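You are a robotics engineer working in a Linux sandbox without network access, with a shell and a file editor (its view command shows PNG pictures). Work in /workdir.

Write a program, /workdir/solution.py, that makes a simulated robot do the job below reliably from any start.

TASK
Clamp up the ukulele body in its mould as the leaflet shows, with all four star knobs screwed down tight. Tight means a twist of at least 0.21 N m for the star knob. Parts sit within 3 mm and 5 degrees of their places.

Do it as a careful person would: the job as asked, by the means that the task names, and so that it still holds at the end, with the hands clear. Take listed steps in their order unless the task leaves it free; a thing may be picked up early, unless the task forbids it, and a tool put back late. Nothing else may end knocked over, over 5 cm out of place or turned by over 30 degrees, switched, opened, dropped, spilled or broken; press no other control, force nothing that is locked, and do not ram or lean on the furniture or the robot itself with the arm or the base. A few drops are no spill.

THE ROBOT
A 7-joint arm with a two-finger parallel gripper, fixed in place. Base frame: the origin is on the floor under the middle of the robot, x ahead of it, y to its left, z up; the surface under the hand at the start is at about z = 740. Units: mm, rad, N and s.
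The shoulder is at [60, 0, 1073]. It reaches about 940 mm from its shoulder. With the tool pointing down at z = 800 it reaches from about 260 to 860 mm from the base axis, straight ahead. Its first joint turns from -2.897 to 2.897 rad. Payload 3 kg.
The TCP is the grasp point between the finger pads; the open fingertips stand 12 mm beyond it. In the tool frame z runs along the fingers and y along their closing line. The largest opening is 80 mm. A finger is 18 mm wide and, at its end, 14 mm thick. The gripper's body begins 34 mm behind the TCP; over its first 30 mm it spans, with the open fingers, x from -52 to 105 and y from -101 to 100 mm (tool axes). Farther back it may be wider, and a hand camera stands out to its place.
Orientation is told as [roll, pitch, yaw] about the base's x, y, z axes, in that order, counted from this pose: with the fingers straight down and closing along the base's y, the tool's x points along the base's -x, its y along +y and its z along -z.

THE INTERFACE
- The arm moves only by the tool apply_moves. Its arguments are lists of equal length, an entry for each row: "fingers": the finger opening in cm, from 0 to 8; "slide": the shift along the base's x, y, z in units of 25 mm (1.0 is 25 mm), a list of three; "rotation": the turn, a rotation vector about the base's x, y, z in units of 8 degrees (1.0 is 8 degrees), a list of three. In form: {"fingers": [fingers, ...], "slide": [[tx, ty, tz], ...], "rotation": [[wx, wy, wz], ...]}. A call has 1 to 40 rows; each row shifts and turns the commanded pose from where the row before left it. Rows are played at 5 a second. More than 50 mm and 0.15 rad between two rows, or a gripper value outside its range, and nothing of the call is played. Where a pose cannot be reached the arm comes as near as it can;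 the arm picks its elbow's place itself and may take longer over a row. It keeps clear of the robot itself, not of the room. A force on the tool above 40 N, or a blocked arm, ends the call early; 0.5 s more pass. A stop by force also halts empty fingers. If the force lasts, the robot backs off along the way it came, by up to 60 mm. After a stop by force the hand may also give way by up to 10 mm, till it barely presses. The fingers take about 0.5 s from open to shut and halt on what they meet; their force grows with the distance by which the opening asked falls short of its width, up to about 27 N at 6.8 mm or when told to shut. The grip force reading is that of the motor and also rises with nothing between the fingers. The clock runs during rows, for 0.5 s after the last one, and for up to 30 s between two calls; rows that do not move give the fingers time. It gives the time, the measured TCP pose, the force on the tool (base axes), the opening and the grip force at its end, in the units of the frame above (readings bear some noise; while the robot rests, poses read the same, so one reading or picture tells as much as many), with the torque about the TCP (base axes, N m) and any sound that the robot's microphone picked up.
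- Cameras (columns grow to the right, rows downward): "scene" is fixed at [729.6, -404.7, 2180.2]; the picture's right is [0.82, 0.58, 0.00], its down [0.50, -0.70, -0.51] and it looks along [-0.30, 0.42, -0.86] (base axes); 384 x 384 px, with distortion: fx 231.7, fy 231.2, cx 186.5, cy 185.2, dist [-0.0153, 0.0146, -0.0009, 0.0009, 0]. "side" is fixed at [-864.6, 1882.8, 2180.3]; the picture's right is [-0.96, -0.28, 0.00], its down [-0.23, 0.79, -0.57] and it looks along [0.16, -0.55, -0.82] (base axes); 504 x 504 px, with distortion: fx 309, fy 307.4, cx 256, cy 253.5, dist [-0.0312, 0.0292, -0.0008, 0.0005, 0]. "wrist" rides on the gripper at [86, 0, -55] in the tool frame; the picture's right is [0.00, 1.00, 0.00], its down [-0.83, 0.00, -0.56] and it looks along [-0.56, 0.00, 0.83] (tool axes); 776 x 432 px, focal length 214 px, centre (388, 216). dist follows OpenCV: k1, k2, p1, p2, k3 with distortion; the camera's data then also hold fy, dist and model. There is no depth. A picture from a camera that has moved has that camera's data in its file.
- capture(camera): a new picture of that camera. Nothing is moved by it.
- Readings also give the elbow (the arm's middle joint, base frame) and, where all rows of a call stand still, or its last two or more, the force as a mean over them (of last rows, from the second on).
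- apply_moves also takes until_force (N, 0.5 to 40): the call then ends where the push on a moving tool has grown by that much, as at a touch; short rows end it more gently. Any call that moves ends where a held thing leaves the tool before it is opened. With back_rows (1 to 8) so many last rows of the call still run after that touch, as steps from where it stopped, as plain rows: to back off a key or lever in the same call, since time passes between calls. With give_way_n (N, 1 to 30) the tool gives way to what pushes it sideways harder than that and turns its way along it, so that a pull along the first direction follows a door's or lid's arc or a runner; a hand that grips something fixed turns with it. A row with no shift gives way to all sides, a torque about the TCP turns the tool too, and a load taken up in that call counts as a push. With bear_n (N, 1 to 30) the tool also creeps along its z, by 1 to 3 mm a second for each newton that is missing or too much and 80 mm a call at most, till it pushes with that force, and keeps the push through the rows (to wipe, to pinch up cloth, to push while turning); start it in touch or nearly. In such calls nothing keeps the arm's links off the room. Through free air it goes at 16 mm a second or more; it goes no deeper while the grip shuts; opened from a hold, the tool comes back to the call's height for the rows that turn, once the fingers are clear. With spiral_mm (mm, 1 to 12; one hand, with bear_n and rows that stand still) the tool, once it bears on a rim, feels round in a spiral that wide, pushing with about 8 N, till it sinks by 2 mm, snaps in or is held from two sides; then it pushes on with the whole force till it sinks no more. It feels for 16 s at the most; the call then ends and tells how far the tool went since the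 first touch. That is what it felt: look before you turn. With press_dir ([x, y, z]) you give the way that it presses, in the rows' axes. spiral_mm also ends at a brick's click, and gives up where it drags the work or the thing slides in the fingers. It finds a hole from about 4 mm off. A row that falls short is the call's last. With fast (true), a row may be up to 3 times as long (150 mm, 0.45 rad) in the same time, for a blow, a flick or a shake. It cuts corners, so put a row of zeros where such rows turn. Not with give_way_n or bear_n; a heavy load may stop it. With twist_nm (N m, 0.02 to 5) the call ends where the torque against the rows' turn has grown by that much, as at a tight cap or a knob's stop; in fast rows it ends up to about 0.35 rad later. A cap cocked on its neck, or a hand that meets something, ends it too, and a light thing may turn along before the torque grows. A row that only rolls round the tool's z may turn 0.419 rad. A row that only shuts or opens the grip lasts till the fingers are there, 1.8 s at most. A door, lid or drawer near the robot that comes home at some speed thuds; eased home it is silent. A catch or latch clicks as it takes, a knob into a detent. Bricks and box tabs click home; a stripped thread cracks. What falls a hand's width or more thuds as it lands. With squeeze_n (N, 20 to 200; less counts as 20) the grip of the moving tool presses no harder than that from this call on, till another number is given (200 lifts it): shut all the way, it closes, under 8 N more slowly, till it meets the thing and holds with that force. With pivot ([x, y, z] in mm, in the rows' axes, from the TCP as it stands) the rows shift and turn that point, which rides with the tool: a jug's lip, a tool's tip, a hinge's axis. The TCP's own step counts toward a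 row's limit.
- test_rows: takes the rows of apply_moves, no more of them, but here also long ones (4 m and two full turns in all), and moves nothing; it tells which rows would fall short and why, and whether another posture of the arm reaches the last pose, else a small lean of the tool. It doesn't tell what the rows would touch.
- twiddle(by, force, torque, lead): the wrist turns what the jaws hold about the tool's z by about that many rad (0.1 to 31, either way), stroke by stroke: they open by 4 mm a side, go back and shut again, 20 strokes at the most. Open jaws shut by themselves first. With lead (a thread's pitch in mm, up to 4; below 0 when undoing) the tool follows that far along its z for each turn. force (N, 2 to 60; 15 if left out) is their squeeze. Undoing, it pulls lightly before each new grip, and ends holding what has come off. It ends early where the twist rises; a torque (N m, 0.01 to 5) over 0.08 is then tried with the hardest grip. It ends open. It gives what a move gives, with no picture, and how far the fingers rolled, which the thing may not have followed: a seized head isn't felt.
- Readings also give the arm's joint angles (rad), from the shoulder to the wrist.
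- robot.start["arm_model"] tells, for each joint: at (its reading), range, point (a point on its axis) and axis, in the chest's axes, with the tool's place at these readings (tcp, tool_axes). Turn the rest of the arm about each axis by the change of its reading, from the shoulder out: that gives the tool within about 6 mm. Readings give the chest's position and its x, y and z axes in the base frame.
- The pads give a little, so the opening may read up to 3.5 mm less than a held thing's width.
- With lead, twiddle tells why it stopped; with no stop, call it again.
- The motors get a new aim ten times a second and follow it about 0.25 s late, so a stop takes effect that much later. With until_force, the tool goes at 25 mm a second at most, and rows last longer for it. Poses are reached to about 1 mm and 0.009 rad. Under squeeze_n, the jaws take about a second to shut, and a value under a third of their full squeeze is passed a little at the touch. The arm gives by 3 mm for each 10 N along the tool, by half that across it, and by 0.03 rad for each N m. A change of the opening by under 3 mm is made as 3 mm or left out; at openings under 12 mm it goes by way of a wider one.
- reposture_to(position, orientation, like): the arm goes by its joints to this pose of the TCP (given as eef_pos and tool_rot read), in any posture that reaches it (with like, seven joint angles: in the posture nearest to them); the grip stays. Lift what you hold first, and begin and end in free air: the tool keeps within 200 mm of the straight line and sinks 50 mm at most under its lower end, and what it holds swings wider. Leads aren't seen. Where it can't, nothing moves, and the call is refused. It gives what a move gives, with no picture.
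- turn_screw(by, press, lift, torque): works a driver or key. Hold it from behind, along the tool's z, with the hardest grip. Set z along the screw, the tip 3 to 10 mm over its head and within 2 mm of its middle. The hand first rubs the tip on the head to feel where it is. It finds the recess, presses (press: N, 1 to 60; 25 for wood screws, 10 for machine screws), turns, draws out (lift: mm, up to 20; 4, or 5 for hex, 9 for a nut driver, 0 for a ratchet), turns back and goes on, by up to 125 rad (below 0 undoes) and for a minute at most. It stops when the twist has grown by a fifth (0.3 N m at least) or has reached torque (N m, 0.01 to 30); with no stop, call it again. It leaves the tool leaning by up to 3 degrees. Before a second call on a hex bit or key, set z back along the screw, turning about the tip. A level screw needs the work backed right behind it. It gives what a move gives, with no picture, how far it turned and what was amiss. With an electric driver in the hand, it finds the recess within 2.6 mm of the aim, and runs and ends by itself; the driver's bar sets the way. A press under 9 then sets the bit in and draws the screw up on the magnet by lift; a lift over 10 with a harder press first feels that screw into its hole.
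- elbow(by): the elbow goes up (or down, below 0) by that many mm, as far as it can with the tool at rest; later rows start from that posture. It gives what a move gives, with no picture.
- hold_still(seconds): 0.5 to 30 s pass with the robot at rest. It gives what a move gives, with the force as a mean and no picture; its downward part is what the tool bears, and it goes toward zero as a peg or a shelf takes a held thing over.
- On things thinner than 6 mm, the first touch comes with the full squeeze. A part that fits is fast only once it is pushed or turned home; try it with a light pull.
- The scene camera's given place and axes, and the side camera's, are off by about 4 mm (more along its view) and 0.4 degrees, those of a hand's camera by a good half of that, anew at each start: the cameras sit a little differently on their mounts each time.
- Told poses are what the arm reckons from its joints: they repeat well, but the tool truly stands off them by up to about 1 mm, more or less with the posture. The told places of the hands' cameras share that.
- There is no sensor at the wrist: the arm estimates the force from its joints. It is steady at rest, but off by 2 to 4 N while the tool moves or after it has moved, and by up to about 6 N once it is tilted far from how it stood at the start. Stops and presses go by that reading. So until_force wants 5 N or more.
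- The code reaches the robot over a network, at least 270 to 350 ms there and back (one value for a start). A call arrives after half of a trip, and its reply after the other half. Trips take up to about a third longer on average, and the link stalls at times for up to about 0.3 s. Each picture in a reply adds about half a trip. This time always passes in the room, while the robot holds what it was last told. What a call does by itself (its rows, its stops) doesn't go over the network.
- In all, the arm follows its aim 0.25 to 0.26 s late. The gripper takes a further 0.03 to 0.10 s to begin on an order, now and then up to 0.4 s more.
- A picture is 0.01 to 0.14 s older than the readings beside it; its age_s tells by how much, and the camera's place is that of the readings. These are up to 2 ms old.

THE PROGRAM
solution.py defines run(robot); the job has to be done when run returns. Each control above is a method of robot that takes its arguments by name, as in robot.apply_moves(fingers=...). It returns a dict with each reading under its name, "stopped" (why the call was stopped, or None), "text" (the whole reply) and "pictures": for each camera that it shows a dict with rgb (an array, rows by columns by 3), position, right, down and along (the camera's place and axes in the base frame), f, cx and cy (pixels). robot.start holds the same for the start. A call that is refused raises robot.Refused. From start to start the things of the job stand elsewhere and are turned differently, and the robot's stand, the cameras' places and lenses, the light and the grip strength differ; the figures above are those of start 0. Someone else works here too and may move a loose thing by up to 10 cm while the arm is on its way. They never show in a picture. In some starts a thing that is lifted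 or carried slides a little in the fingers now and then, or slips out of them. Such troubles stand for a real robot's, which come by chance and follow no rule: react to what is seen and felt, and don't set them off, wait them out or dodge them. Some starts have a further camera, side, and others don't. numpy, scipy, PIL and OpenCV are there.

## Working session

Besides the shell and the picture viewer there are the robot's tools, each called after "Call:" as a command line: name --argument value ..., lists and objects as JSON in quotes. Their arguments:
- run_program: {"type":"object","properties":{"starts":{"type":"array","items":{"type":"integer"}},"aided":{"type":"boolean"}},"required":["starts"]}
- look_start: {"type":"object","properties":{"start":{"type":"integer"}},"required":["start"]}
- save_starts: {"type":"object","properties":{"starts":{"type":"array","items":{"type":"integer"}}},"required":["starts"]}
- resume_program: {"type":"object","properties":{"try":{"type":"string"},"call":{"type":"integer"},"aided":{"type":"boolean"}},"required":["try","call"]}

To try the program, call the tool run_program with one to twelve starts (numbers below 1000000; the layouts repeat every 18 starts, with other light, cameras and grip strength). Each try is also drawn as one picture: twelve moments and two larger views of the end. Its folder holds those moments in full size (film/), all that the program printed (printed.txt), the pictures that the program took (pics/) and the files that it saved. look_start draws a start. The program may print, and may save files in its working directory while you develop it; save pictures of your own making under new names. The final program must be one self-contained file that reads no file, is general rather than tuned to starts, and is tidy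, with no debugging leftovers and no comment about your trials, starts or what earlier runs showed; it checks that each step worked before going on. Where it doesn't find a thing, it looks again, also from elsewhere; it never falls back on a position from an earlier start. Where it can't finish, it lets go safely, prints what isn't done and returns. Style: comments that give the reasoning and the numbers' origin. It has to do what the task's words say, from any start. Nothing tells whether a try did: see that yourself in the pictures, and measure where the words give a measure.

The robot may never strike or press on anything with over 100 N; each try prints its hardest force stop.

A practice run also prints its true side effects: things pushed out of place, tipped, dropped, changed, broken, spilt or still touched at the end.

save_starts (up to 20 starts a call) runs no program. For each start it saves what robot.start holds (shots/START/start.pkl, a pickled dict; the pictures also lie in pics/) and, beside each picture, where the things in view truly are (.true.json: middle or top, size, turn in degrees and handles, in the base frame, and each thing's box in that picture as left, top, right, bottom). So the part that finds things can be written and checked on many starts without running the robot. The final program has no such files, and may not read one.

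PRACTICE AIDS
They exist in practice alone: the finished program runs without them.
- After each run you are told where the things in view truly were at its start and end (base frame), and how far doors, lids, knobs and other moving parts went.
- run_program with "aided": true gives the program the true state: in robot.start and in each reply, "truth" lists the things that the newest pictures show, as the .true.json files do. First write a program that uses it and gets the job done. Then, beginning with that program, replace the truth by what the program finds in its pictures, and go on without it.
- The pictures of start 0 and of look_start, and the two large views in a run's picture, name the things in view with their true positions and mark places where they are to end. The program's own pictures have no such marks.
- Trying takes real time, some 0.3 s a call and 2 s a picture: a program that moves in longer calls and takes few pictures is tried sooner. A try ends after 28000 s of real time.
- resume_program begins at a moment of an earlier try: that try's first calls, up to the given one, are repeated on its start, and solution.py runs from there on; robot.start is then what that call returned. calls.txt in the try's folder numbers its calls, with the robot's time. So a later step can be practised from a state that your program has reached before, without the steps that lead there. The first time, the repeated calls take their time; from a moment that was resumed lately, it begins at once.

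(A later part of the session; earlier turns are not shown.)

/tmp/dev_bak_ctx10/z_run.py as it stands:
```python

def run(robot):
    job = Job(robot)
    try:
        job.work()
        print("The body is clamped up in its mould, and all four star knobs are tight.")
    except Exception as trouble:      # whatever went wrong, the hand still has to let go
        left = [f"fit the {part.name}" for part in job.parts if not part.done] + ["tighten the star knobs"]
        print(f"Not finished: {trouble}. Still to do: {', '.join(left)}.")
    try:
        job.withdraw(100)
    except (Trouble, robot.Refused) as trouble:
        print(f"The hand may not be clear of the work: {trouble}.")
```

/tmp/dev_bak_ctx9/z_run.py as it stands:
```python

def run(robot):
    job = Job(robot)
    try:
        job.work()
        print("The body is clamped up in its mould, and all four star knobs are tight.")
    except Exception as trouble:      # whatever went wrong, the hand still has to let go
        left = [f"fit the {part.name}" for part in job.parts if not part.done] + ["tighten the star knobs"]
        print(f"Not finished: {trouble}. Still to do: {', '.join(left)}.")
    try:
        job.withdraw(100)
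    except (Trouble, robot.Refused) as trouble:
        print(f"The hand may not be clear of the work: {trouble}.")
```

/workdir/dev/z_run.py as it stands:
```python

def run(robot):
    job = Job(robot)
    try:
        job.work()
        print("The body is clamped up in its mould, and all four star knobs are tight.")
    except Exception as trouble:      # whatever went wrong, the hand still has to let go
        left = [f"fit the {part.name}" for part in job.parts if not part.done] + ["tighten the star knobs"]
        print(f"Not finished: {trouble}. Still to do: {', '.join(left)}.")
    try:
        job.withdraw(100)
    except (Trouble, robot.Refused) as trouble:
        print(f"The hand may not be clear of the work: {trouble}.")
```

Call:
run_program --starts '[139,157,175,130,126,127,128,131,132,140,142,143]'

```text
start 139: the program ran to its end; ended at 2010 s after 947 calls; force stops 0; side effects: none; picture: runs/045_start139/film.png
truly, at the start (base frame, mm): bent side middle [627.0, -322.0, 778.0], turned 180.0 degrees; bent side middle [627.0, -208.0, 778.0], turned 180.0 degrees; neck block middle [785.0, -226.0, 778.0], turned -68.0 degrees; tail block middle [850.0, -128.0, 778.0], turned 120.0 degrees; waist spreader middle [894.0, -300.0, 749.0], turned -99.0 degrees; medium brace middle [775.0, -408.0, 766.0], turned -90.0 degrees; short brace middle [775.0, -325.0, 766.0], turned 0.0 degrees; long brace middle [595.0, -408.0, 766.0], turned -90.0 degrees; soundboard middle [660.0, 288.0, 768.0], turned 0.0 degrees; clamp bar middle [785.0, 20.0, 787.0], turned 0.0 degrees; clamp bar middle [837.0, 20.0, 787.0], turned 0.0 degrees; thick washer middle [570.0, 402.0, 764.0], turned -90.0 degrees; thick washer middle [640.0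, 402.0, 764.0], turned -90.0 degrees; thick washer middle [710.0, 402.0, 764.0], turned -90.0 degrees; thick washer middle [780.0, 402.0, 764.0], turned -90.0 degrees; star knob middle [489.0, 501.0, 749.0], turned -85.0 degrees
truly, at the end (base frame, mm): bent side middle [671.0, 20.0, 787.0], turned -90.0 degrees; bent side middle [586.0, 20.0, 787.0], turned -90.0 degrees; tail block middle [628.0, 124.0, 787.0], turned -91.0 degrees; waist spreader middle [629.0, -7.0, 774.0], turned 90.0 degrees; soundboard middle [628.0, 19.0, 813.0], turned -90.0 degrees; clamp bar middle [629.0, 74.0, 822.0], turned -90.0 degrees; clamp bar middle [627.0, -56.0, 822.0], turned -90.0 degrees; thick washer middle [730.0, 75.0, 832.0], turned -147.0 degrees; thick washer middle [525.0, 75.0, 831.0], turned -149.0 degrees; star knob middle [525.0, 76.0, 842.0], turned 8.0 degrees; star knob middle [731.0, 76.0, 843.0], turned 121.0 degrees; star knob middle [731.0, -54.0, 842.0], turned -146.0 degrees; body mould middle [628.0, 20.0, 800.0], turned -90.0 degrees; mould workboard middle [675.0, 20.0, 759.0], turned -90.0 degrees; mould leaflet middle [1026.0, 30.0, 873.0], turned -88.0 degrees
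done

start 157: the program ran to its end; ended at 1892 s after 913 calls; force stops 0; side effects: none; picture: runs/045_start157/film.png
truly, at the start (base frame, mm): bent side middle [627.0, -322.0, 778.0], turned -180.0 degrees; bent side middle [627.0, -207.0, 778.0], turned -180.0 degrees; neck block middle [785.0, -226.0, 778.0], turned -68.0 degrees; tail block middle [850.0, -128.0, 778.0], turned 120.0 degrees; waist spreader middle [894.0, -299.0, 749.0], turned -99.0 degrees; medium brace middle [775.0, -408.0, 766.0], turned -90.0 degrees; short brace middle [775.0, -325.0, 766.0], turned 0.0 degrees; long brace middle [595.0, -408.0, 766.0], turned -90.0 degrees; soundboard middle [660.0, 288.0, 768.0], turned 0.0 degrees; clamp bar middle [785.0, 20.0, 787.0], turned 0.0 degrees; clamp bar middle [837.0, 20.0, 787.0], turned 0.0 degrees; thick washer middle [570.0, 402.0, 764.0], turned -90.0 degrees; thick washer middle [640.0, 402.0, 764.0], turned -90.0 degrees; thick washer middle [710.0, 402.0, 764.0], turned -90.0 degrees; thick washer middle [780.0, 402.0, 764.0], turned -90.0 degrees; star knob middle [489.0, 502.0, 749.0], turned -85.0 degrees
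truly, at the end (base frame, mm): bent side middle [671.0, 20.0, 787.0], turned -90.0 degrees; bent side middle [586.0, 20.0, 787.0], turned -90.0 degrees; neck block middle [628.0, -80.0, 787.0], turned -90.0 degrees; tail block middle [628.0, 124.0, 787.0], turned -90.0 degrees; waist spreader middle [629.0, -7.0, 774.0], turned 90.0 degrees; medium brace middle [629.0, -60.0, 806.0], turned -90.0 degrees; soundboard middle [628.0, 20.0, 813.0], turned -90.0 degrees; clamp bar middle [629.0, 76.0, 822.0], turned -90.0 degrees; clamp bar middle [628.0, -55.0, 822.0], turned -90.0 degrees; thick washer middle [731.0, 75.0, 831.0], turned 159.0 degrees; thick washer middle [525.0, -55.0, 831.0], turned -110.0 degrees; star knob middle [525.0, -54.0, 842.0], turned -143.0 degrees; star knob middle [731.0, 76.0, 842.0], turned 37.0 degrees; star knob middle [731.0, -54.0, 843.0], turned -3.0 degrees; body mould middle [628.0, 20.0, 800.0], turned -90.0 degrees; mould workboard middle [675.0, 20.0, 759.0], turned -90.0 degrees
done

start 175: the program ran to its end; ended at 2050 s after 985 calls; force stops 0; side effects: none; picture: runs/045_start175/film.png
truly, at the start (base frame, mm): bent side middle [627.0, -322.0, 778.0], turned -180.0 degrees; bent side middle [627.0, -207.0, 778.0], turned -180.0 degrees; neck block middle [785.0, -226.0, 778.0], turned -68.0 degrees; tail block middle [850.0, -128.0, 778.0], turned 120.0 degrees; waist spreader middle [894.0, -299.0, 749.0], turned -99.0 degrees; medium brace middle [775.0, -408.0, 766.0], turned -90.0 degrees; short brace middle [775.0, -325.0, 766.0], turned 0.0 degrees; long brace middle [595.0, -408.0, 766.0], turned -90.0 degrees; soundboard middle [660.0, 288.0, 768.0], turned 0.0 degrees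; clamp bar middle [785.0, 20.0, 787.0], turned 0.0 degrees; clamp bar middle [837.0, 20.0, 787.0], turned 0.0 degrees; thick washer middle [570.0, 402.0, 764.0], turned -90.0 degrees; thick washer middle [640.0, 402.0, 764.0], turned -90.0 degrees; thick washer middle [710.0, 402.0, 764.0], turned -90.0 degrees; thick washer middle [780.0, 402.0, 764.0], turned -90.0 degrees; star knob middle [489.0, 502.0, 749.0], turned -85.0 degrees
truly, at the end (base frame, mm): bent side middle [671.0, 20.0, 787.0], turned -90.0 degrees; bent side middle [586.0, 20.0, 787.0], turned -90.0 degrees; neck block middle [629.0, -81.0, 787.0], turned -90.0 degrees; tail block middle [629.0, 124.0, 787.0], turned -90.0 degrees; waist spreader middle [629.0, -7.0, 774.0], turned -90.0 degrees; long brace middle [629.0, 75.0, 806.0], turned -90.0 degrees; soundboard middle [628.0, 19.0, 813.0], turned -90.0 degrees; clamp bar middle [628.0, 74.0, 822.0], turned -90.0 degrees; clamp bar middle [629.0, -56.0, 822.0], turned -90.0 degrees; thick washer middle [731.0, 75.0, 831.0], turned 110.0 degrees; thick washer middle [526.0, -55.0, 831.0], turned -118.0 degrees; star knob middle [731.0, 75.0, 842.0], turned 81.0 degrees; star knob middle [525.0, -54.0, 842.0], turned -132.0 degrees; star knob middle [525.0, 76.0, 842.0], turned -68.0 degrees; star knob middle [731.0, -55.0, 842.0], turned -123.0 degrees; body mould middle [628.0, 19.0, 800.0], turned -90.0 degrees
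done

start 130: the program ran to its end; ended at 1630 s after 839 calls; force stops 0; side effects: none; picture: runs/045_start130/film.png
truly, at the start (base frame, mm): bent side middle [577.0, -322.0, 778.0], turned -180.0 degrees; bent side middle [577.0, -207.0, 778.0], turned -180.0 degrees; neck block middle [839.0, -258.0, 765.0], turned -161.0 degrees; tail block middle [831.0, -329.0, 765.0], turned 160.0 degrees; waist spreader middle [776.0, -295.0, 765.0], turned 11.0 degrees; medium brace middle [725.0, -408.0, 766.0], turned -90.0 degrees; short brace middle [725.0, -325.0, 766.0], turned 0.0 degrees; long brace middle [545.0, -408.0, 766.0], turned -90.0 degrees; soundboard middle [610.0, 288.0, 768.0], turned 0.0 degrees; clamp bar middle [735.0, 20.0, 787.0], turned 0.0 degrees; clamp bar middle [787.0, 20.0, 787.0], turned 0.0 degrees; thick washer middle [520.0, 402.0, 764.0], turned -90.0 degrees; thick washer middle [590.0, 402.0, 764.0], turned -90.0 degrees; thick washer middle [660.0, 402.0, 764.0], turned -90.0 degrees; thick washer middle [730.0, 402.0, 764.0], turned -90.0 degrees; star knob middle [506.0, 450.0, 762.0], turned -84.0 degrees
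truly, at the end (base frame, mm): bent side middle [621.0, 20.0, 787.0], turned -90.0 degrees; bent side middle [536.0, 20.0, 787.0], turned -90.0 degrees; neck block middle [579.0, -81.0, 787.0], turned -90.0 degrees; tail block middle [579.0, 124.0, 787.0], turned 90.0 degrees; waist spreader middle [579.0, -7.0, 774.0], turned -90.0 degrees; long brace middle [579.0, 75.0, 806.0], turned -90.0 degrees; soundboard middle [579.0, 19.0, 813.0], turned -90.0 degrees; clamp bar middle [579.0, 76.0, 822.0], turned -90.0 degrees; clamp bar middle [580.0, -54.0, 822.0], turned -90.0 degrees; thick washer middle [681.0, 76.0, 832.0], turned -113.0 degrees; thick washer middle [476.0, -54.0, 832.0], turned -110.0 degrees; star knob middle [682.0, 76.0, 843.0], turned -123.0 degrees; star knob middle [476.0, -54.0, 842.0], turned 23.0 degrees; star knob middle [682.0, -54.0, 843.0], turned -63.0 degrees; body mould middle [579.0, 20.0, 800.0], turned -90.0 degrees; mould workboard middle [625.0, 20.0, 759.0], turned -90.0 degrees
truly, parts that move: care kit box right side turns from 90 (shut) to 0 (open) degrees: 0 at the start, 0 to 0 on the way, 0 at the end
done

start 126: the program ran to its end; ended at 1464 s after 668 calls; force stops 0; side effects: none; picture: runs/045_start126/film.png
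truly, at the start (base frame, mm): bent side middle [427.0, -322.0, 778.0], turned -180.0 degrees; bent side middle [427.0, -207.0, 778.0], turned -180.0 degrees; neck block middle [712.0, -249.0, 751.0], turned -167.0 degrees; tail block middle [705.0, -140.0, 747.0], turned -85.0 degrees; waist spreader middle [692.0, -382.0, 749.0], turned -101.0 degrees; medium brace middle [575.0, -408.0, 766.0], turned -90.0 degrees; short brace middle [575.0, -325.0, 766.0], turned 0.0 degrees; soundboard middle [460.0, 288.0, 768.0], turned 0.0 degrees; clamp bar middle [585.0, 20.0, 787.0], turned 0.0 degrees; clamp bar middle [637.0, 20.0, 787.0], turned 0.0 degrees; thick washer middle [370.0, 402.0, 764.0], turned -90.0 degrees; thick washer middle [440.0, 402.0, 764.0], turned -90.0 degrees; thick washer middle [510.0, 402.0, 764.0], turned -90.0 degrees; thick washer middle [580.0, 402.0, 764.0], turned -90.0 degrees; star knob middle [292.0, 440.0, 762.0], turned 130.0 degrees; star knob middle [357.0, 494.0, 752.0], turned -86.0 degrees
truly, at the end (base frame, mm): bent side middle [471.0, 20.0, 787.0], turned -90.0 degrees; bent side middle [386.0, 20.0, 787.0], turned -90.0 degrees; neck block middle [428.0, -80.0, 787.0], turned 90.0 degrees; tail block middle [428.0, 124.0, 787.0], turned -90.0 degrees; waist spreader middle [429.0, -6.0, 774.0], turned 90.0 degrees; soundboard middle [428.0, 20.0, 813.0], turned -90.0 degrees; clamp bar middle [428.0, 75.0, 822.0], turned -90.0 degrees; clamp bar middle [428.0, -53.0, 822.0], turned -90.0 degrees; thick washer middle [449.0, -280.0, 754.0], turned -143.0 degrees; body mould middle [428.0, 20.0, 800.0], turned -90.0 degrees; mould workboard middle [475.0, 20.0, 759.0], turned -90.0 degrees; teal t-shirt middle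 [658.0, -630.0, 772.0], its own corners (two of the hem, then the upper outer ends) [[579.0, -635.0, 741.0], [651.0, -626.0, 741.0], [708.0, -729.0, 741.0], [603.0, -554.0, 741.0]], the middle of its top edge [742.0, -653.0, 745.0], 20% lying open
rk(); w.withdraw(100); print('done')
    ~~~~~~^^
  File "solution.py", line 2151, in work
    self.install(part)
    ~~~~~~~~~~~~^^^^^^
  File "solution.py", line 2025, in install
    raise Stuck(f"the {part.name} can't be got into its seat")
<run_path>.Stuck: the washer can't be got into its seat

start 127: the program ran to its end; ended at 1865 s after 903 calls; force stops 0; side effects: none; picture: runs/045_start127/film.png
truly, at the start (base frame, mm): bent side middle [565.0, 109.0, 778.0], turned -135.0 degrees; bent side middle [484.0, 190.0, 778.0], turned -135.0 degrees; neck block middle [612.0, 376.0, 778.0], turned -139.0 degrees; tail block middle [745.0, 305.0, 747.0], turned -64.0 degrees; waist spreader middle [652.0, 283.0, 765.0], turned 32.0 degrees; medium brace middle [730.0, 153.0, 766.0], turned -45.0 degrees; short brace middle [672.0, 212.0, 766.0], turned 45.0 degrees; long brace middle [603.0, 26.0, 766.0], turned -45.0 degrees; soundboard middle [157.0, 564.0, 768.0], turned 45.0 degrees; clamp bar middle [435.0, 463.0, 787.0], turned 45.0 degrees; clamp bar middle [472.0, 500.0, 787.0], turned 45.0 degrees; star knob middle [162.0, 822.0, 762.0], turned 58.0 degrees; star knob middle [28.0, 724.0, 752.0], turned 129.0 degrees; star knob middle [114.0, 779.0, 762.0], turned -17.0 degrees; body mould middle [324.0, 352.0, 800.0], turned -45.0 degrees; mould workboard middle [357.0, 385.0, 759.0], turned -45.0 degrees
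truly, at the end (base frame, mm): bent side middle [354.0, 382.0, 787.0], turned -45.0 degrees; bent side middle [294.0, 322.0, 787.0], turned -45.0 degrees; neck block middle [395.0, 281.0, 787.0], turned -45.0 degrees; tail block middle [251.0, 426.0, 787.0], turned 135.0 degrees; waist spreader middle [344.0, 334.0, 774.0], turned -45.0 degrees; long brace middle [286.0, 391.0, 806.0], turned -45.0 degrees; soundboard middle [324.0, 352.0, 813.0], turned -45.0 degrees; clamp bar middle [285.0, 392.0, 822.0], turned -45.0 degrees; clamp bar middle [377.0, 300.0, 822.0], turned -45.0 degrees; thick washer middle [358.0, 465.0, 831.0], turned 157.0 degrees; thick washer middle [303.0, 227.0, 831.0], turned 155.0 degrees; star knob middle [449.0, 372.0, 842.0], turned 153.0 degrees; star knob middle [358.0, 464.0, 842.0], turned 23.0 degrees; star knob middle [304.0, 227.0, 842.0], turned -141.0 degrees; star knob middle [212.0, 319.0, 842.0], turned 104.0 degrees; body mould middle [324.0, 352.0, 800.0], turned -45.0 degrees
done

start 128: the program ran to its end; ended at 1782 s after 868 calls; force stops 0; side effects: none; picture: runs/045_start128/film.png
truly, at the start (base frame, mm): bent side middle [671.0, 74.0, 778.0], turned -135.0 degrees; bent side middle [590.0, 155.0, 778.0], turned -135.0 degrees; neck block middle [720.0, 284.0, 778.0], turned -101.0 degrees; tail block middle [829.0, 294.0, 765.0], turned 146.0 degrees; waist spreader middle [882.0, 234.0, 749.0], turned 31.0 degrees; medium brace middle [837.0, 118.0, 766.0], turned -45.0 degrees; short brace middle [778.0, 177.0, 766.0], turned 45.0 degrees; long brace middle [709.0, -9.0, 766.0], turned -45.0 degrees; soundboard middle [263.0, 529.0, 768.0], turned 45.0 degrees; clamp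 bar middle [541.0, 428.0, 787.0], turned 45.0 degrees; clamp bar middle [578.0, 465.0, 787.0], turned 45.0 degrees; thick washer middle [119.0, 546.0, 764.0], turned -45.0 degrees; thick washer middle [168.0, 595.0, 764.0], turned -45.0 degrees; thick washer middle [218.0, 645.0, 764.0], turned -45.0 degrees; thick washer middle [267.0, 694.0, 764.0], turned -45.0 degrees; star knob middle [86.0, 520.0, 762.0], turned 158.0 degrees
truly, at the end (base frame, mm): bent side middle [460.0, 347.0, 787.0], turned -45.0 degrees; bent side middle [400.0, 286.0, 787.0], turned -45.0 degrees; neck block middle [502.0, 246.0, 787.0], turned -45.0 degrees; waist spreader middle [449.0, 298.0, 774.0], turned -45.0 degrees; long brace middle [391.0, 355.0, 806.0], turned -45.0 degrees; soundboard middle [430.0, 316.0, 813.0], turned -45.0 degrees; clamp bar middle [392.0, 356.0, 822.0], turned -45.0 degrees; clamp bar middle [484.0, 264.0, 822.0], turned -45.0 degrees; thick washer middle [463.0, 429.0, 831.0], turned -65.0 degrees; thick washer middle [411.0, 191.0, 831.0], turned 160.0 degrees; star knob middle [410.0, 191.0, 842.0], turned -120.0 degrees; star knob middle [555.0, 337.0, 842.0], turned -135.0 degrees; star knob middle [463.0, 429.0, 842.0], turned 176.0 degrees; body mould middle [430.0, 316.0, 800.0], turned -45.0 degrees; mould workboard middle [463.0, 350.0, 759.0], turned -45.0 degrees; mould leaflet middle [692.0, 576.0, 873.0], turned -47.0 degrees
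done

start 131: the program ran to its end; ended at 1667 s after 837 calls; force stops 0; side effects: none; picture: runs/045_start131/film.png
truly, at the start (base frame, mm): bent side middle [601.0, 74.0, 778.0], turned -135.0 degrees; bent side middle [519.0, 155.0, 778.0], turned -135.0 degrees; neck block middle [647.0, 343.0, 778.0], turned 142.0 degrees; tail block middle [809.0, 247.0, 747.0], turned 126.0 degrees; waist spreader middle [749.0, 294.0, 760.0], turned 159.0 degrees; medium brace middle [766.0, 118.0, 766.0], turned -45.0 degrees; short brace middle [707.0, 177.0, 766.0], turned 45.0 degrees; long brace middle [639.0, -9.0, 766.0], turned -45.0 degrees; soundboard middle [192.0, 529.0, 768.0], turned 45.0 degrees; clamp bar middle [470.0, 428.0, 787.0], turned 45.0 degrees; clamp bar middle [507.0, 465.0, 787.0], turned 45.0 degrees; body mould middle [359.0, 317.0, 800.0], turned -45.0 degrees; mould workboard middle [392.0, 350.0, 759.0], turned -45.0 degrees
truly, at the end (base frame, mm): bent side middle [390.0, 346.0, 787.0], turned -45.0 degrees; bent side middle [330.0, 286.0, 787.0], turned -45.0 degrees; neck block middle [431.0, 246.0, 787.0], turned 134.0 degrees; tail block middle [286.0, 390.0, 787.0], turned -46.0 degrees; waist spreader middle [379.0, 298.0, 774.0], turned 135.0 degrees; soundboard middle [360.0, 316.0, 813.0], turned -45.0 degrees; clamp bar middle [320.0, 357.0, 822.0], turned -45.0 degrees; clamp bar middle [413.0, 264.0, 822.0], turned -45.0 degrees; thick washer middle [393.0, 429.0, 831.0], turned -166.0 degrees; thick washer middle [247.0, 284.0, 831.0], turned -166.0 degrees; thick washer middle [486.0, 336.0, 831.0], turned -165.0 degrees; thick washer middle [340.0, 191.0, 831.0], turned -159.0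 degrees; star knob middle [485.0, 337.0, 842.0], turned -140.0 degrees; star knob middle [248.0, 283.0, 842.0], turned 42.0 degrees; star knob middle [393.0, 429.0, 842.0], turned -67.0 degrees; star knob middle [339.0, 191.0, 842.0], turned 110.0 degrees
done

start 132: the program ran to its end; ended at 2456 s after 1150 calls; force stops 0; side effects: none; picture: runs/045_start132/film.png
truly, at the start (base frame, mm): bent side middle [671.0, 145.0, 778.0], turned -135.0 degrees; bent side middle [590.0, 226.0, 778.0], turned -135.0 degrees; neck block middle [716.0, 423.0, 778.0], turned 55.0 degrees; tail block middle [826.0, 341.0, 765.0], turned -140.0 degrees; waist spreader middle [773.0, 332.0, 765.0], turned 29.0 degrees; medium brace middle [837.0, 189.0, 766.0], turned -45.0 degrees; short brace middle [778.0, 247.0, 766.0], turned 45.0 degrees; long brace middle [709.0, 62.0, 766.0], turned -45.0 degrees; soundboard middle [263.0, 600.0, 768.0], turned 45.0 degrees; clamp bar middle [541.0, 499.0, 787.0], turned 45.0 degrees; clamp bar middle [578.0, 535.0, 787.0], turned 45.0 degrees; thick washer middle [119.0, 617.0, 764.0], turned -45.0 degrees; thick washer middle [168.0, 666.0, 764.0], turned -45.0 degrees; thick washer middle [218.0, 716.0, 764.0], turned -45.0 degrees; thick washer middle [267.0, 765.0, 764.0], turned -45.0 degrees; star knob middle [40.0, 674.0, 749.0], turned -159.0 degrees
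truly, at the end (base frame, mm): bent side middle [461.0, 418.0, 787.0], turned -45.0 degrees; bent side middle [401.0, 358.0, 787.0], turned -45.0 degrees; neck block middle [502.0, 317.0, 787.0], turned 136.0 degrees; tail block middle [357.0, 461.0, 787.0], turned -44.0 degrees; waist spreader middle [450.0, 369.0, 774.0], turned -45.0 degrees; medium brace middle [488.0, 331.0, 806.0], turned -45.0 degrees; short brace middle [437.0, 382.0, 806.0], turned -45.0 degrees; long brace middle [392.0, 426.0, 806.0], turned -45.0 degrees; soundboard middle [431.0, 388.0, 813.0], turned -45.0 degrees; clamp bar middle [393.0, 428.0, 823.0], turned -45.0 degrees; clamp bar middle [484.0, 336.0, 822.0], turned -45.0 degrees; thick washer middle [455.0, 484.0, 833.0], turned 80.0 degrees; thick washer middle [410.0, 263.0, 832.0], turned -130.0 degrees; star knob middle [319.0, 355.0, 843.0], turned -5.0 degrees; star knob middle [556.0, 408.0, 843.0], turned 41.0 degrees; star knob middle [410.0, 263.0, 843.0], turned 153.0 degrees
done

start 140: the program ran to its end; ended at 1991 s after 940 calls; force stops 0; side effects: none; picture: runs/045_start140/film.png
truly, at the start (base frame, mm): bent side middle [527.0, -272.0, 778.0], turned 180.0 degrees; bent side middle [527.0, -158.0, 778.0], turned 180.0 degrees; neck block middle [680.0, -115.0, 778.0], turned -67.0 degrees; tail block middle [800.0, -242.0, 747.0], turned 174.0 degrees; waist spreader middle [720.0, -275.0, 765.0], turned 0.0 degrees; medium brace middle [675.0, -358.0, 766.0], turned -90.0 degrees; short brace middle [675.0, -275.0, 766.0], turned 0.0 degrees; long brace middle [495.0, -358.0, 766.0], turned -90.0 degrees; soundboard middle [560.0, 338.0, 768.0], turned 0.0 degrees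; clamp bar middle [685.0, 70.0, 787.0], turned 0.0 degrees; clamp bar middle [737.0, 70.0, 787.0], turned 0.0 degrees; thick washer middle [470.0, 452.0, 764.0], turned -90.0 degrees; thick washer middle [540.0, 452.0, 764.0], turned -90.0 degrees; thick washer middle [610.0, 452.0, 764.0], turned -90.0 degrees; thick washer middle [680.0, 452.0, 764.0], turned -90.0 degrees; star knob middle [410.0, 546.0, 749.0], turned -141.0 degrees
truly, at the end (base frame, mm): bent side middle [571.0, 70.0, 787.0], turned -90.0 degrees; bent side middle [486.0, 70.0, 787.0], turned -90.0 degrees; neck block middle [528.0, -31.0, 787.0], turned -90.0 degrees; waist spreader middle [529.0, 43.0, 774.0], turned -90.0 degrees; long brace middle [528.0, 125.0, 806.0], turned -90.0 degrees; soundboard middle [528.0, 70.0, 813.0], turned -90.0 degrees; clamp bar middle [529.0, 126.0, 822.0], turned -90.0 degrees; clamp bar middle [528.0, -4.0, 822.0], turned -90.0 degrees; thick washer middle [631.0, 126.0, 832.0], turned -114.0 degrees; thick washer middle [425.0, 125.0, 832.0], turned -112.0 degrees; thick washer middle [426.0, -4.0, 832.0], turned -117.0 degrees; star knob middle [631.0, -5.0, 843.0], turned 144.0 degrees; star knob middle [425.0, -5.0, 843.0], turned -153.0 degrees; star knob middle [425.0, 125.0, 843.0], turned 118.0 degrees; star knob middle [631.0, 125.0, 843.0], turned -68.0 degrees; body mould middle [528.0, 69.0, 800.0], turned -90.0 degrees
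done

start 142: the program ran to its end; ended at 1133 s after 532 calls; force stops 0; side effects: none; picture: runs/045_start142/film.png
truly, at the start (base frame, mm): bent side middle [477.0, -272.0, 778.0], turned -180.0 degrees; bent side middle [477.0, -158.0, 778.0], turned -180.0 degrees; neck block middle [637.0, -133.0, 778.0], turned 67.0 degrees; tail block middle [732.0, -325.0, 765.0], turned 101.0 degrees; waist spreader middle [707.0, -122.0, 765.0], turned 155.0 degrees; medium brace middle [625.0, -358.0, 766.0], turned -90.0 degrees; short brace middle [625.0, -275.0, 766.0], turned 0.0 degrees; long brace middle [445.0, -358.0, 766.0], turned -90.0 degrees; soundboard middle [510.0, 338.0, 768.0], turned 0.0 degrees; clamp bar middle [635.0, 70.0, 787.0], turned 0.0 degrees; clamp bar middle [687.0, 70.0, 787.0], turned 0.0 degrees; thick washer middle [420.0, 452.0, 764.0], turned -90.0 degrees; thick washer middle [490.0, 452.0, 764.0], turned -90.0 degrees; thick washer middle [560.0, 452.0, 764.0], turned -90.0 degrees; thick washer middle [630.0, 452.0, 764.0], turned -90.0 degrees; star knob middle [347.0, 459.0, 762.0], turned 61.0 degrees
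truly, at the end (base frame, mm): bent side middle [521.0, 70.0, 787.0], turned -90.0 degrees; bent side middle [435.0, 70.0, 787.0], turned -90.0 degrees; neck block middle [478.0, -31.0, 787.0], turned 91.0 degrees; tail block middle [478.0, 174.0, 787.0], turned 90.0 degrees; waist spreader middle [479.0, 43.0, 774.0], turned 90.0 degrees; medium brace middle [478.0, -10.0, 806.0], turned -90.0 degrees; soundboard middle [478.0, 69.0, 813.0], turned -90.0 degrees; clamp bar middle [478.0, 127.0, 822.0], turned -90.0 degrees; clamp bar middle [479.0, -4.0, 822.0], turned -90.0 degrees; thick washer middle [375.0, 126.0, 832.0], turned 109.0 degrees; thick washer middle [580.0, -4.0, 832.0], turned 100.0 degrees; thick washer middle [504.0, 233.0, 754.0], turned -180.0 degrees; star knob middle [347.0, 459.0, 762.0], turned 61.0 degrees; star knob middle [476.0, 542.0, 752.0], turned -47.0 degrees; star knob middle [525.0, 502.0, 762.0], turned -90.0 degrees; star knob middle [651.0, 544.0, 751.0], turned 150.0 degrees
truly, parts that move: care kit box right side turns from 90 (shut) to 0 (open) degrees: 0 at the start, 0 to 0 on the way, 0 at the end
rk(); w.withdraw(100); print('done')
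    ~~~~~~^^
  File "solution.py", line 2151, in work
    self.install(part)
    ~~~~~~~~~~~~^^^^^^
  File "solution.py", line 2025, in install
    raise Stuck(f"the {part.name} can't be got into its seat")
<run_path>.Stuck: the washer can't be got into its seat

start 143: the program ran to its end; ended at 1947 s after 907 calls; force stops 0; side effects: none; picture: runs/045_start143/film.png
truly, at the start (base frame, mm): bent side middle [477.0, -222.0, 778.0], turned -180.0 degrees; bent side middle [477.0, -107.0, 778.0], turned -180.0 degrees; neck block middle [741.0, -261.0, 765.0], turned -102.0 degrees; tail block middle [741.0, -154.0, 765.0], turned 143.0 degrees; waist spreader middle [658.0, -85.0, 765.0], turned -177.0 degrees; medium brace middle [625.0, -308.0, 766.0], turned -90.0 degrees; short brace middle [625.0, -225.0, 766.0], turned 0.0 degrees; long brace middle [445.0, -308.0, 766.0], turned -90.0 degrees; soundboard middle [510.0, 388.0, 768.0], turned 0.0 degrees; clamp bar middle [635.0, 120.0, 787.0], turned 0.0 degrees; clamp bar middle [687.0, 120.0, 787.0], turned 0.0 degrees; thick washer middle [490.0, 502.0, 764.0], turned -90.0 degrees; thick washer middle [560.0, 502.0, 764.0], turned -90.0 degrees; thick washer middle [630.0, 502.0, 764.0], turned -90.0 degrees; star knob middle [473.0, 591.0, 753.0], turned -12.0 degrees; star knob middle [322.0, 511.0, 753.0], turned -80.0 degrees
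truly, at the end (base frame, mm): bent side middle [522.0, 120.0, 787.0], turned -90.0 degrees; bent side middle [437.0, 119.0, 787.0], turned -90.0 degrees; neck block middle [479.0, 20.0, 787.0], turned -89.0 degrees; tail block middle [479.0, 224.0, 787.0], turned -90.0 degrees; waist spreader middle [480.0, 94.0, 774.0], turned 90.0 degrees; long brace middle [478.0, 174.0, 806.0], turned -90.0 degrees; soundboard middle [479.0, 119.0, 813.0], turned -90.0 degrees; clamp bar middle [480.0, 176.0, 822.0], turned -90.0 degrees; clamp bar middle [480.0, 45.0, 822.0], turned -90.0 degrees; thick washer middle [582.0, 176.0, 831.0], turned -138.0 degrees; thick washer middle [376.0, 45.0, 831.0], turned 179.0 degrees; star knob middle [376.0, 46.0, 842.0], turned 40.0 degrees; star knob middle [582.0, 46.0, 842.0], turned -5.0 degrees; star knob middle [376.0, 176.0, 842.0], turned -61.0 degrees; star knob middle [582.0, 176.0, 842.0], turned -134.0 degrees; body mould middle [479.0, 120.0, 800.0], turned -90.0 degrees
truly, parts that move: care kit box right side turns from 90 (shut) to 0 (open) degrees: 0 at the start, 0 to 0 on the way, 0 at the end
done
```

```bash
cd /workdir; ls dev; wc -l dev/[a-w]_*.py dev/z_run.py; cat dev/rep.sh
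```

```text
a_head.py
alltruth.pkl
b_shape.py
base0.py
build.sh
c_parts.py
c_zkit.py
d_vision.py
e1.py
e2.py
e3.py
e4.py
e5.py
e6.py
e7.py
e8.py
e9.py
e_arm.py
f_find.py
f_plan.py
final.sh
fix0.pkl
g_cell.py
h_job.py
leaflets.pkl
lib.py
m1.py
m2.py
m3.py
m4.py
m5.py
m6.py
mkstate.py
mlib.py
mould.pkl
old_drag.txt
rep.sh
rep2.sh
sub.py
surv2.pkl
surveys.pkl
t1.py
t10.py
t11.py
t12.py
t13.py
t14.py
t15.py
t16.py
t17.py
t18.py
t19.py
t2.py
t20.py
t21.py
t22.py
t23.py
t24.py
t25.py
t26.py
t27.py
t28.py
t29.py
t3.py
t30.py
t31.py
t32.py
t33.py
t34.py
t35.py
t36.py
t37.py
t38.py
t39.py
t4.py
t40.py
t41.py
t42.py
t43.py
t44.py
t45.py
t46.py
t47.py
t48.py
t49.py
t5.py
t50.py
t51.py
t52.py
t53.py
t54.py
t55.py
t56.py
t57.py
t58.py
t59.py
t6.py
t60.py
t61.py
t62.py
t63.py
t64.py
t65.py
t66.py
t67.py
t68.py
t7.py
t8.py
t9.py
tri.py
truth0.py
v1.py
v2.py
vis.py
x1.py
x10.py
x11.py
x12.py
x2.py
x3.py
x4.py
x5.py
x6.py
x7.py
x8.py
x9.py
xs.py
z_run.py
   102 dev/a_head.py
   144 dev/b_shape.py
   101 dev/c_parts.py
   187 dev/c_zkit.py
   257 dev/d_vision.py
   348 dev/e_arm.py
   117 dev/f_find.py
   249 dev/f_plan.py
   226 dev/g_cell.py
   425 dev/h_job.py
    13 dev/z_run.py
  2169 total
#!/bin/bash
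# summary of the newest runs
cd /workdir; n=$(ls runs | tail -1 | cut -c1-3); n=${1:-$n}
for r in runs/${n}_*; do echo "$r: $(grep -c '\] == ' $r/log.txt) checks; last: $(tail -1 $r/log.txt | cut -c1-110)"; grep "TROUBLE\|Error\|SOUND\|plan.*stops [^0]\|STOP.*\(40 N\|block\|left\)" $r/log.txt | sed 's/ grip \[.*\] tilt/ tilt/; s/ | chest.*//; s/\] [^]]*joints allow.*/]/' | cut -c1-140 | head -${2:-25}; done
```

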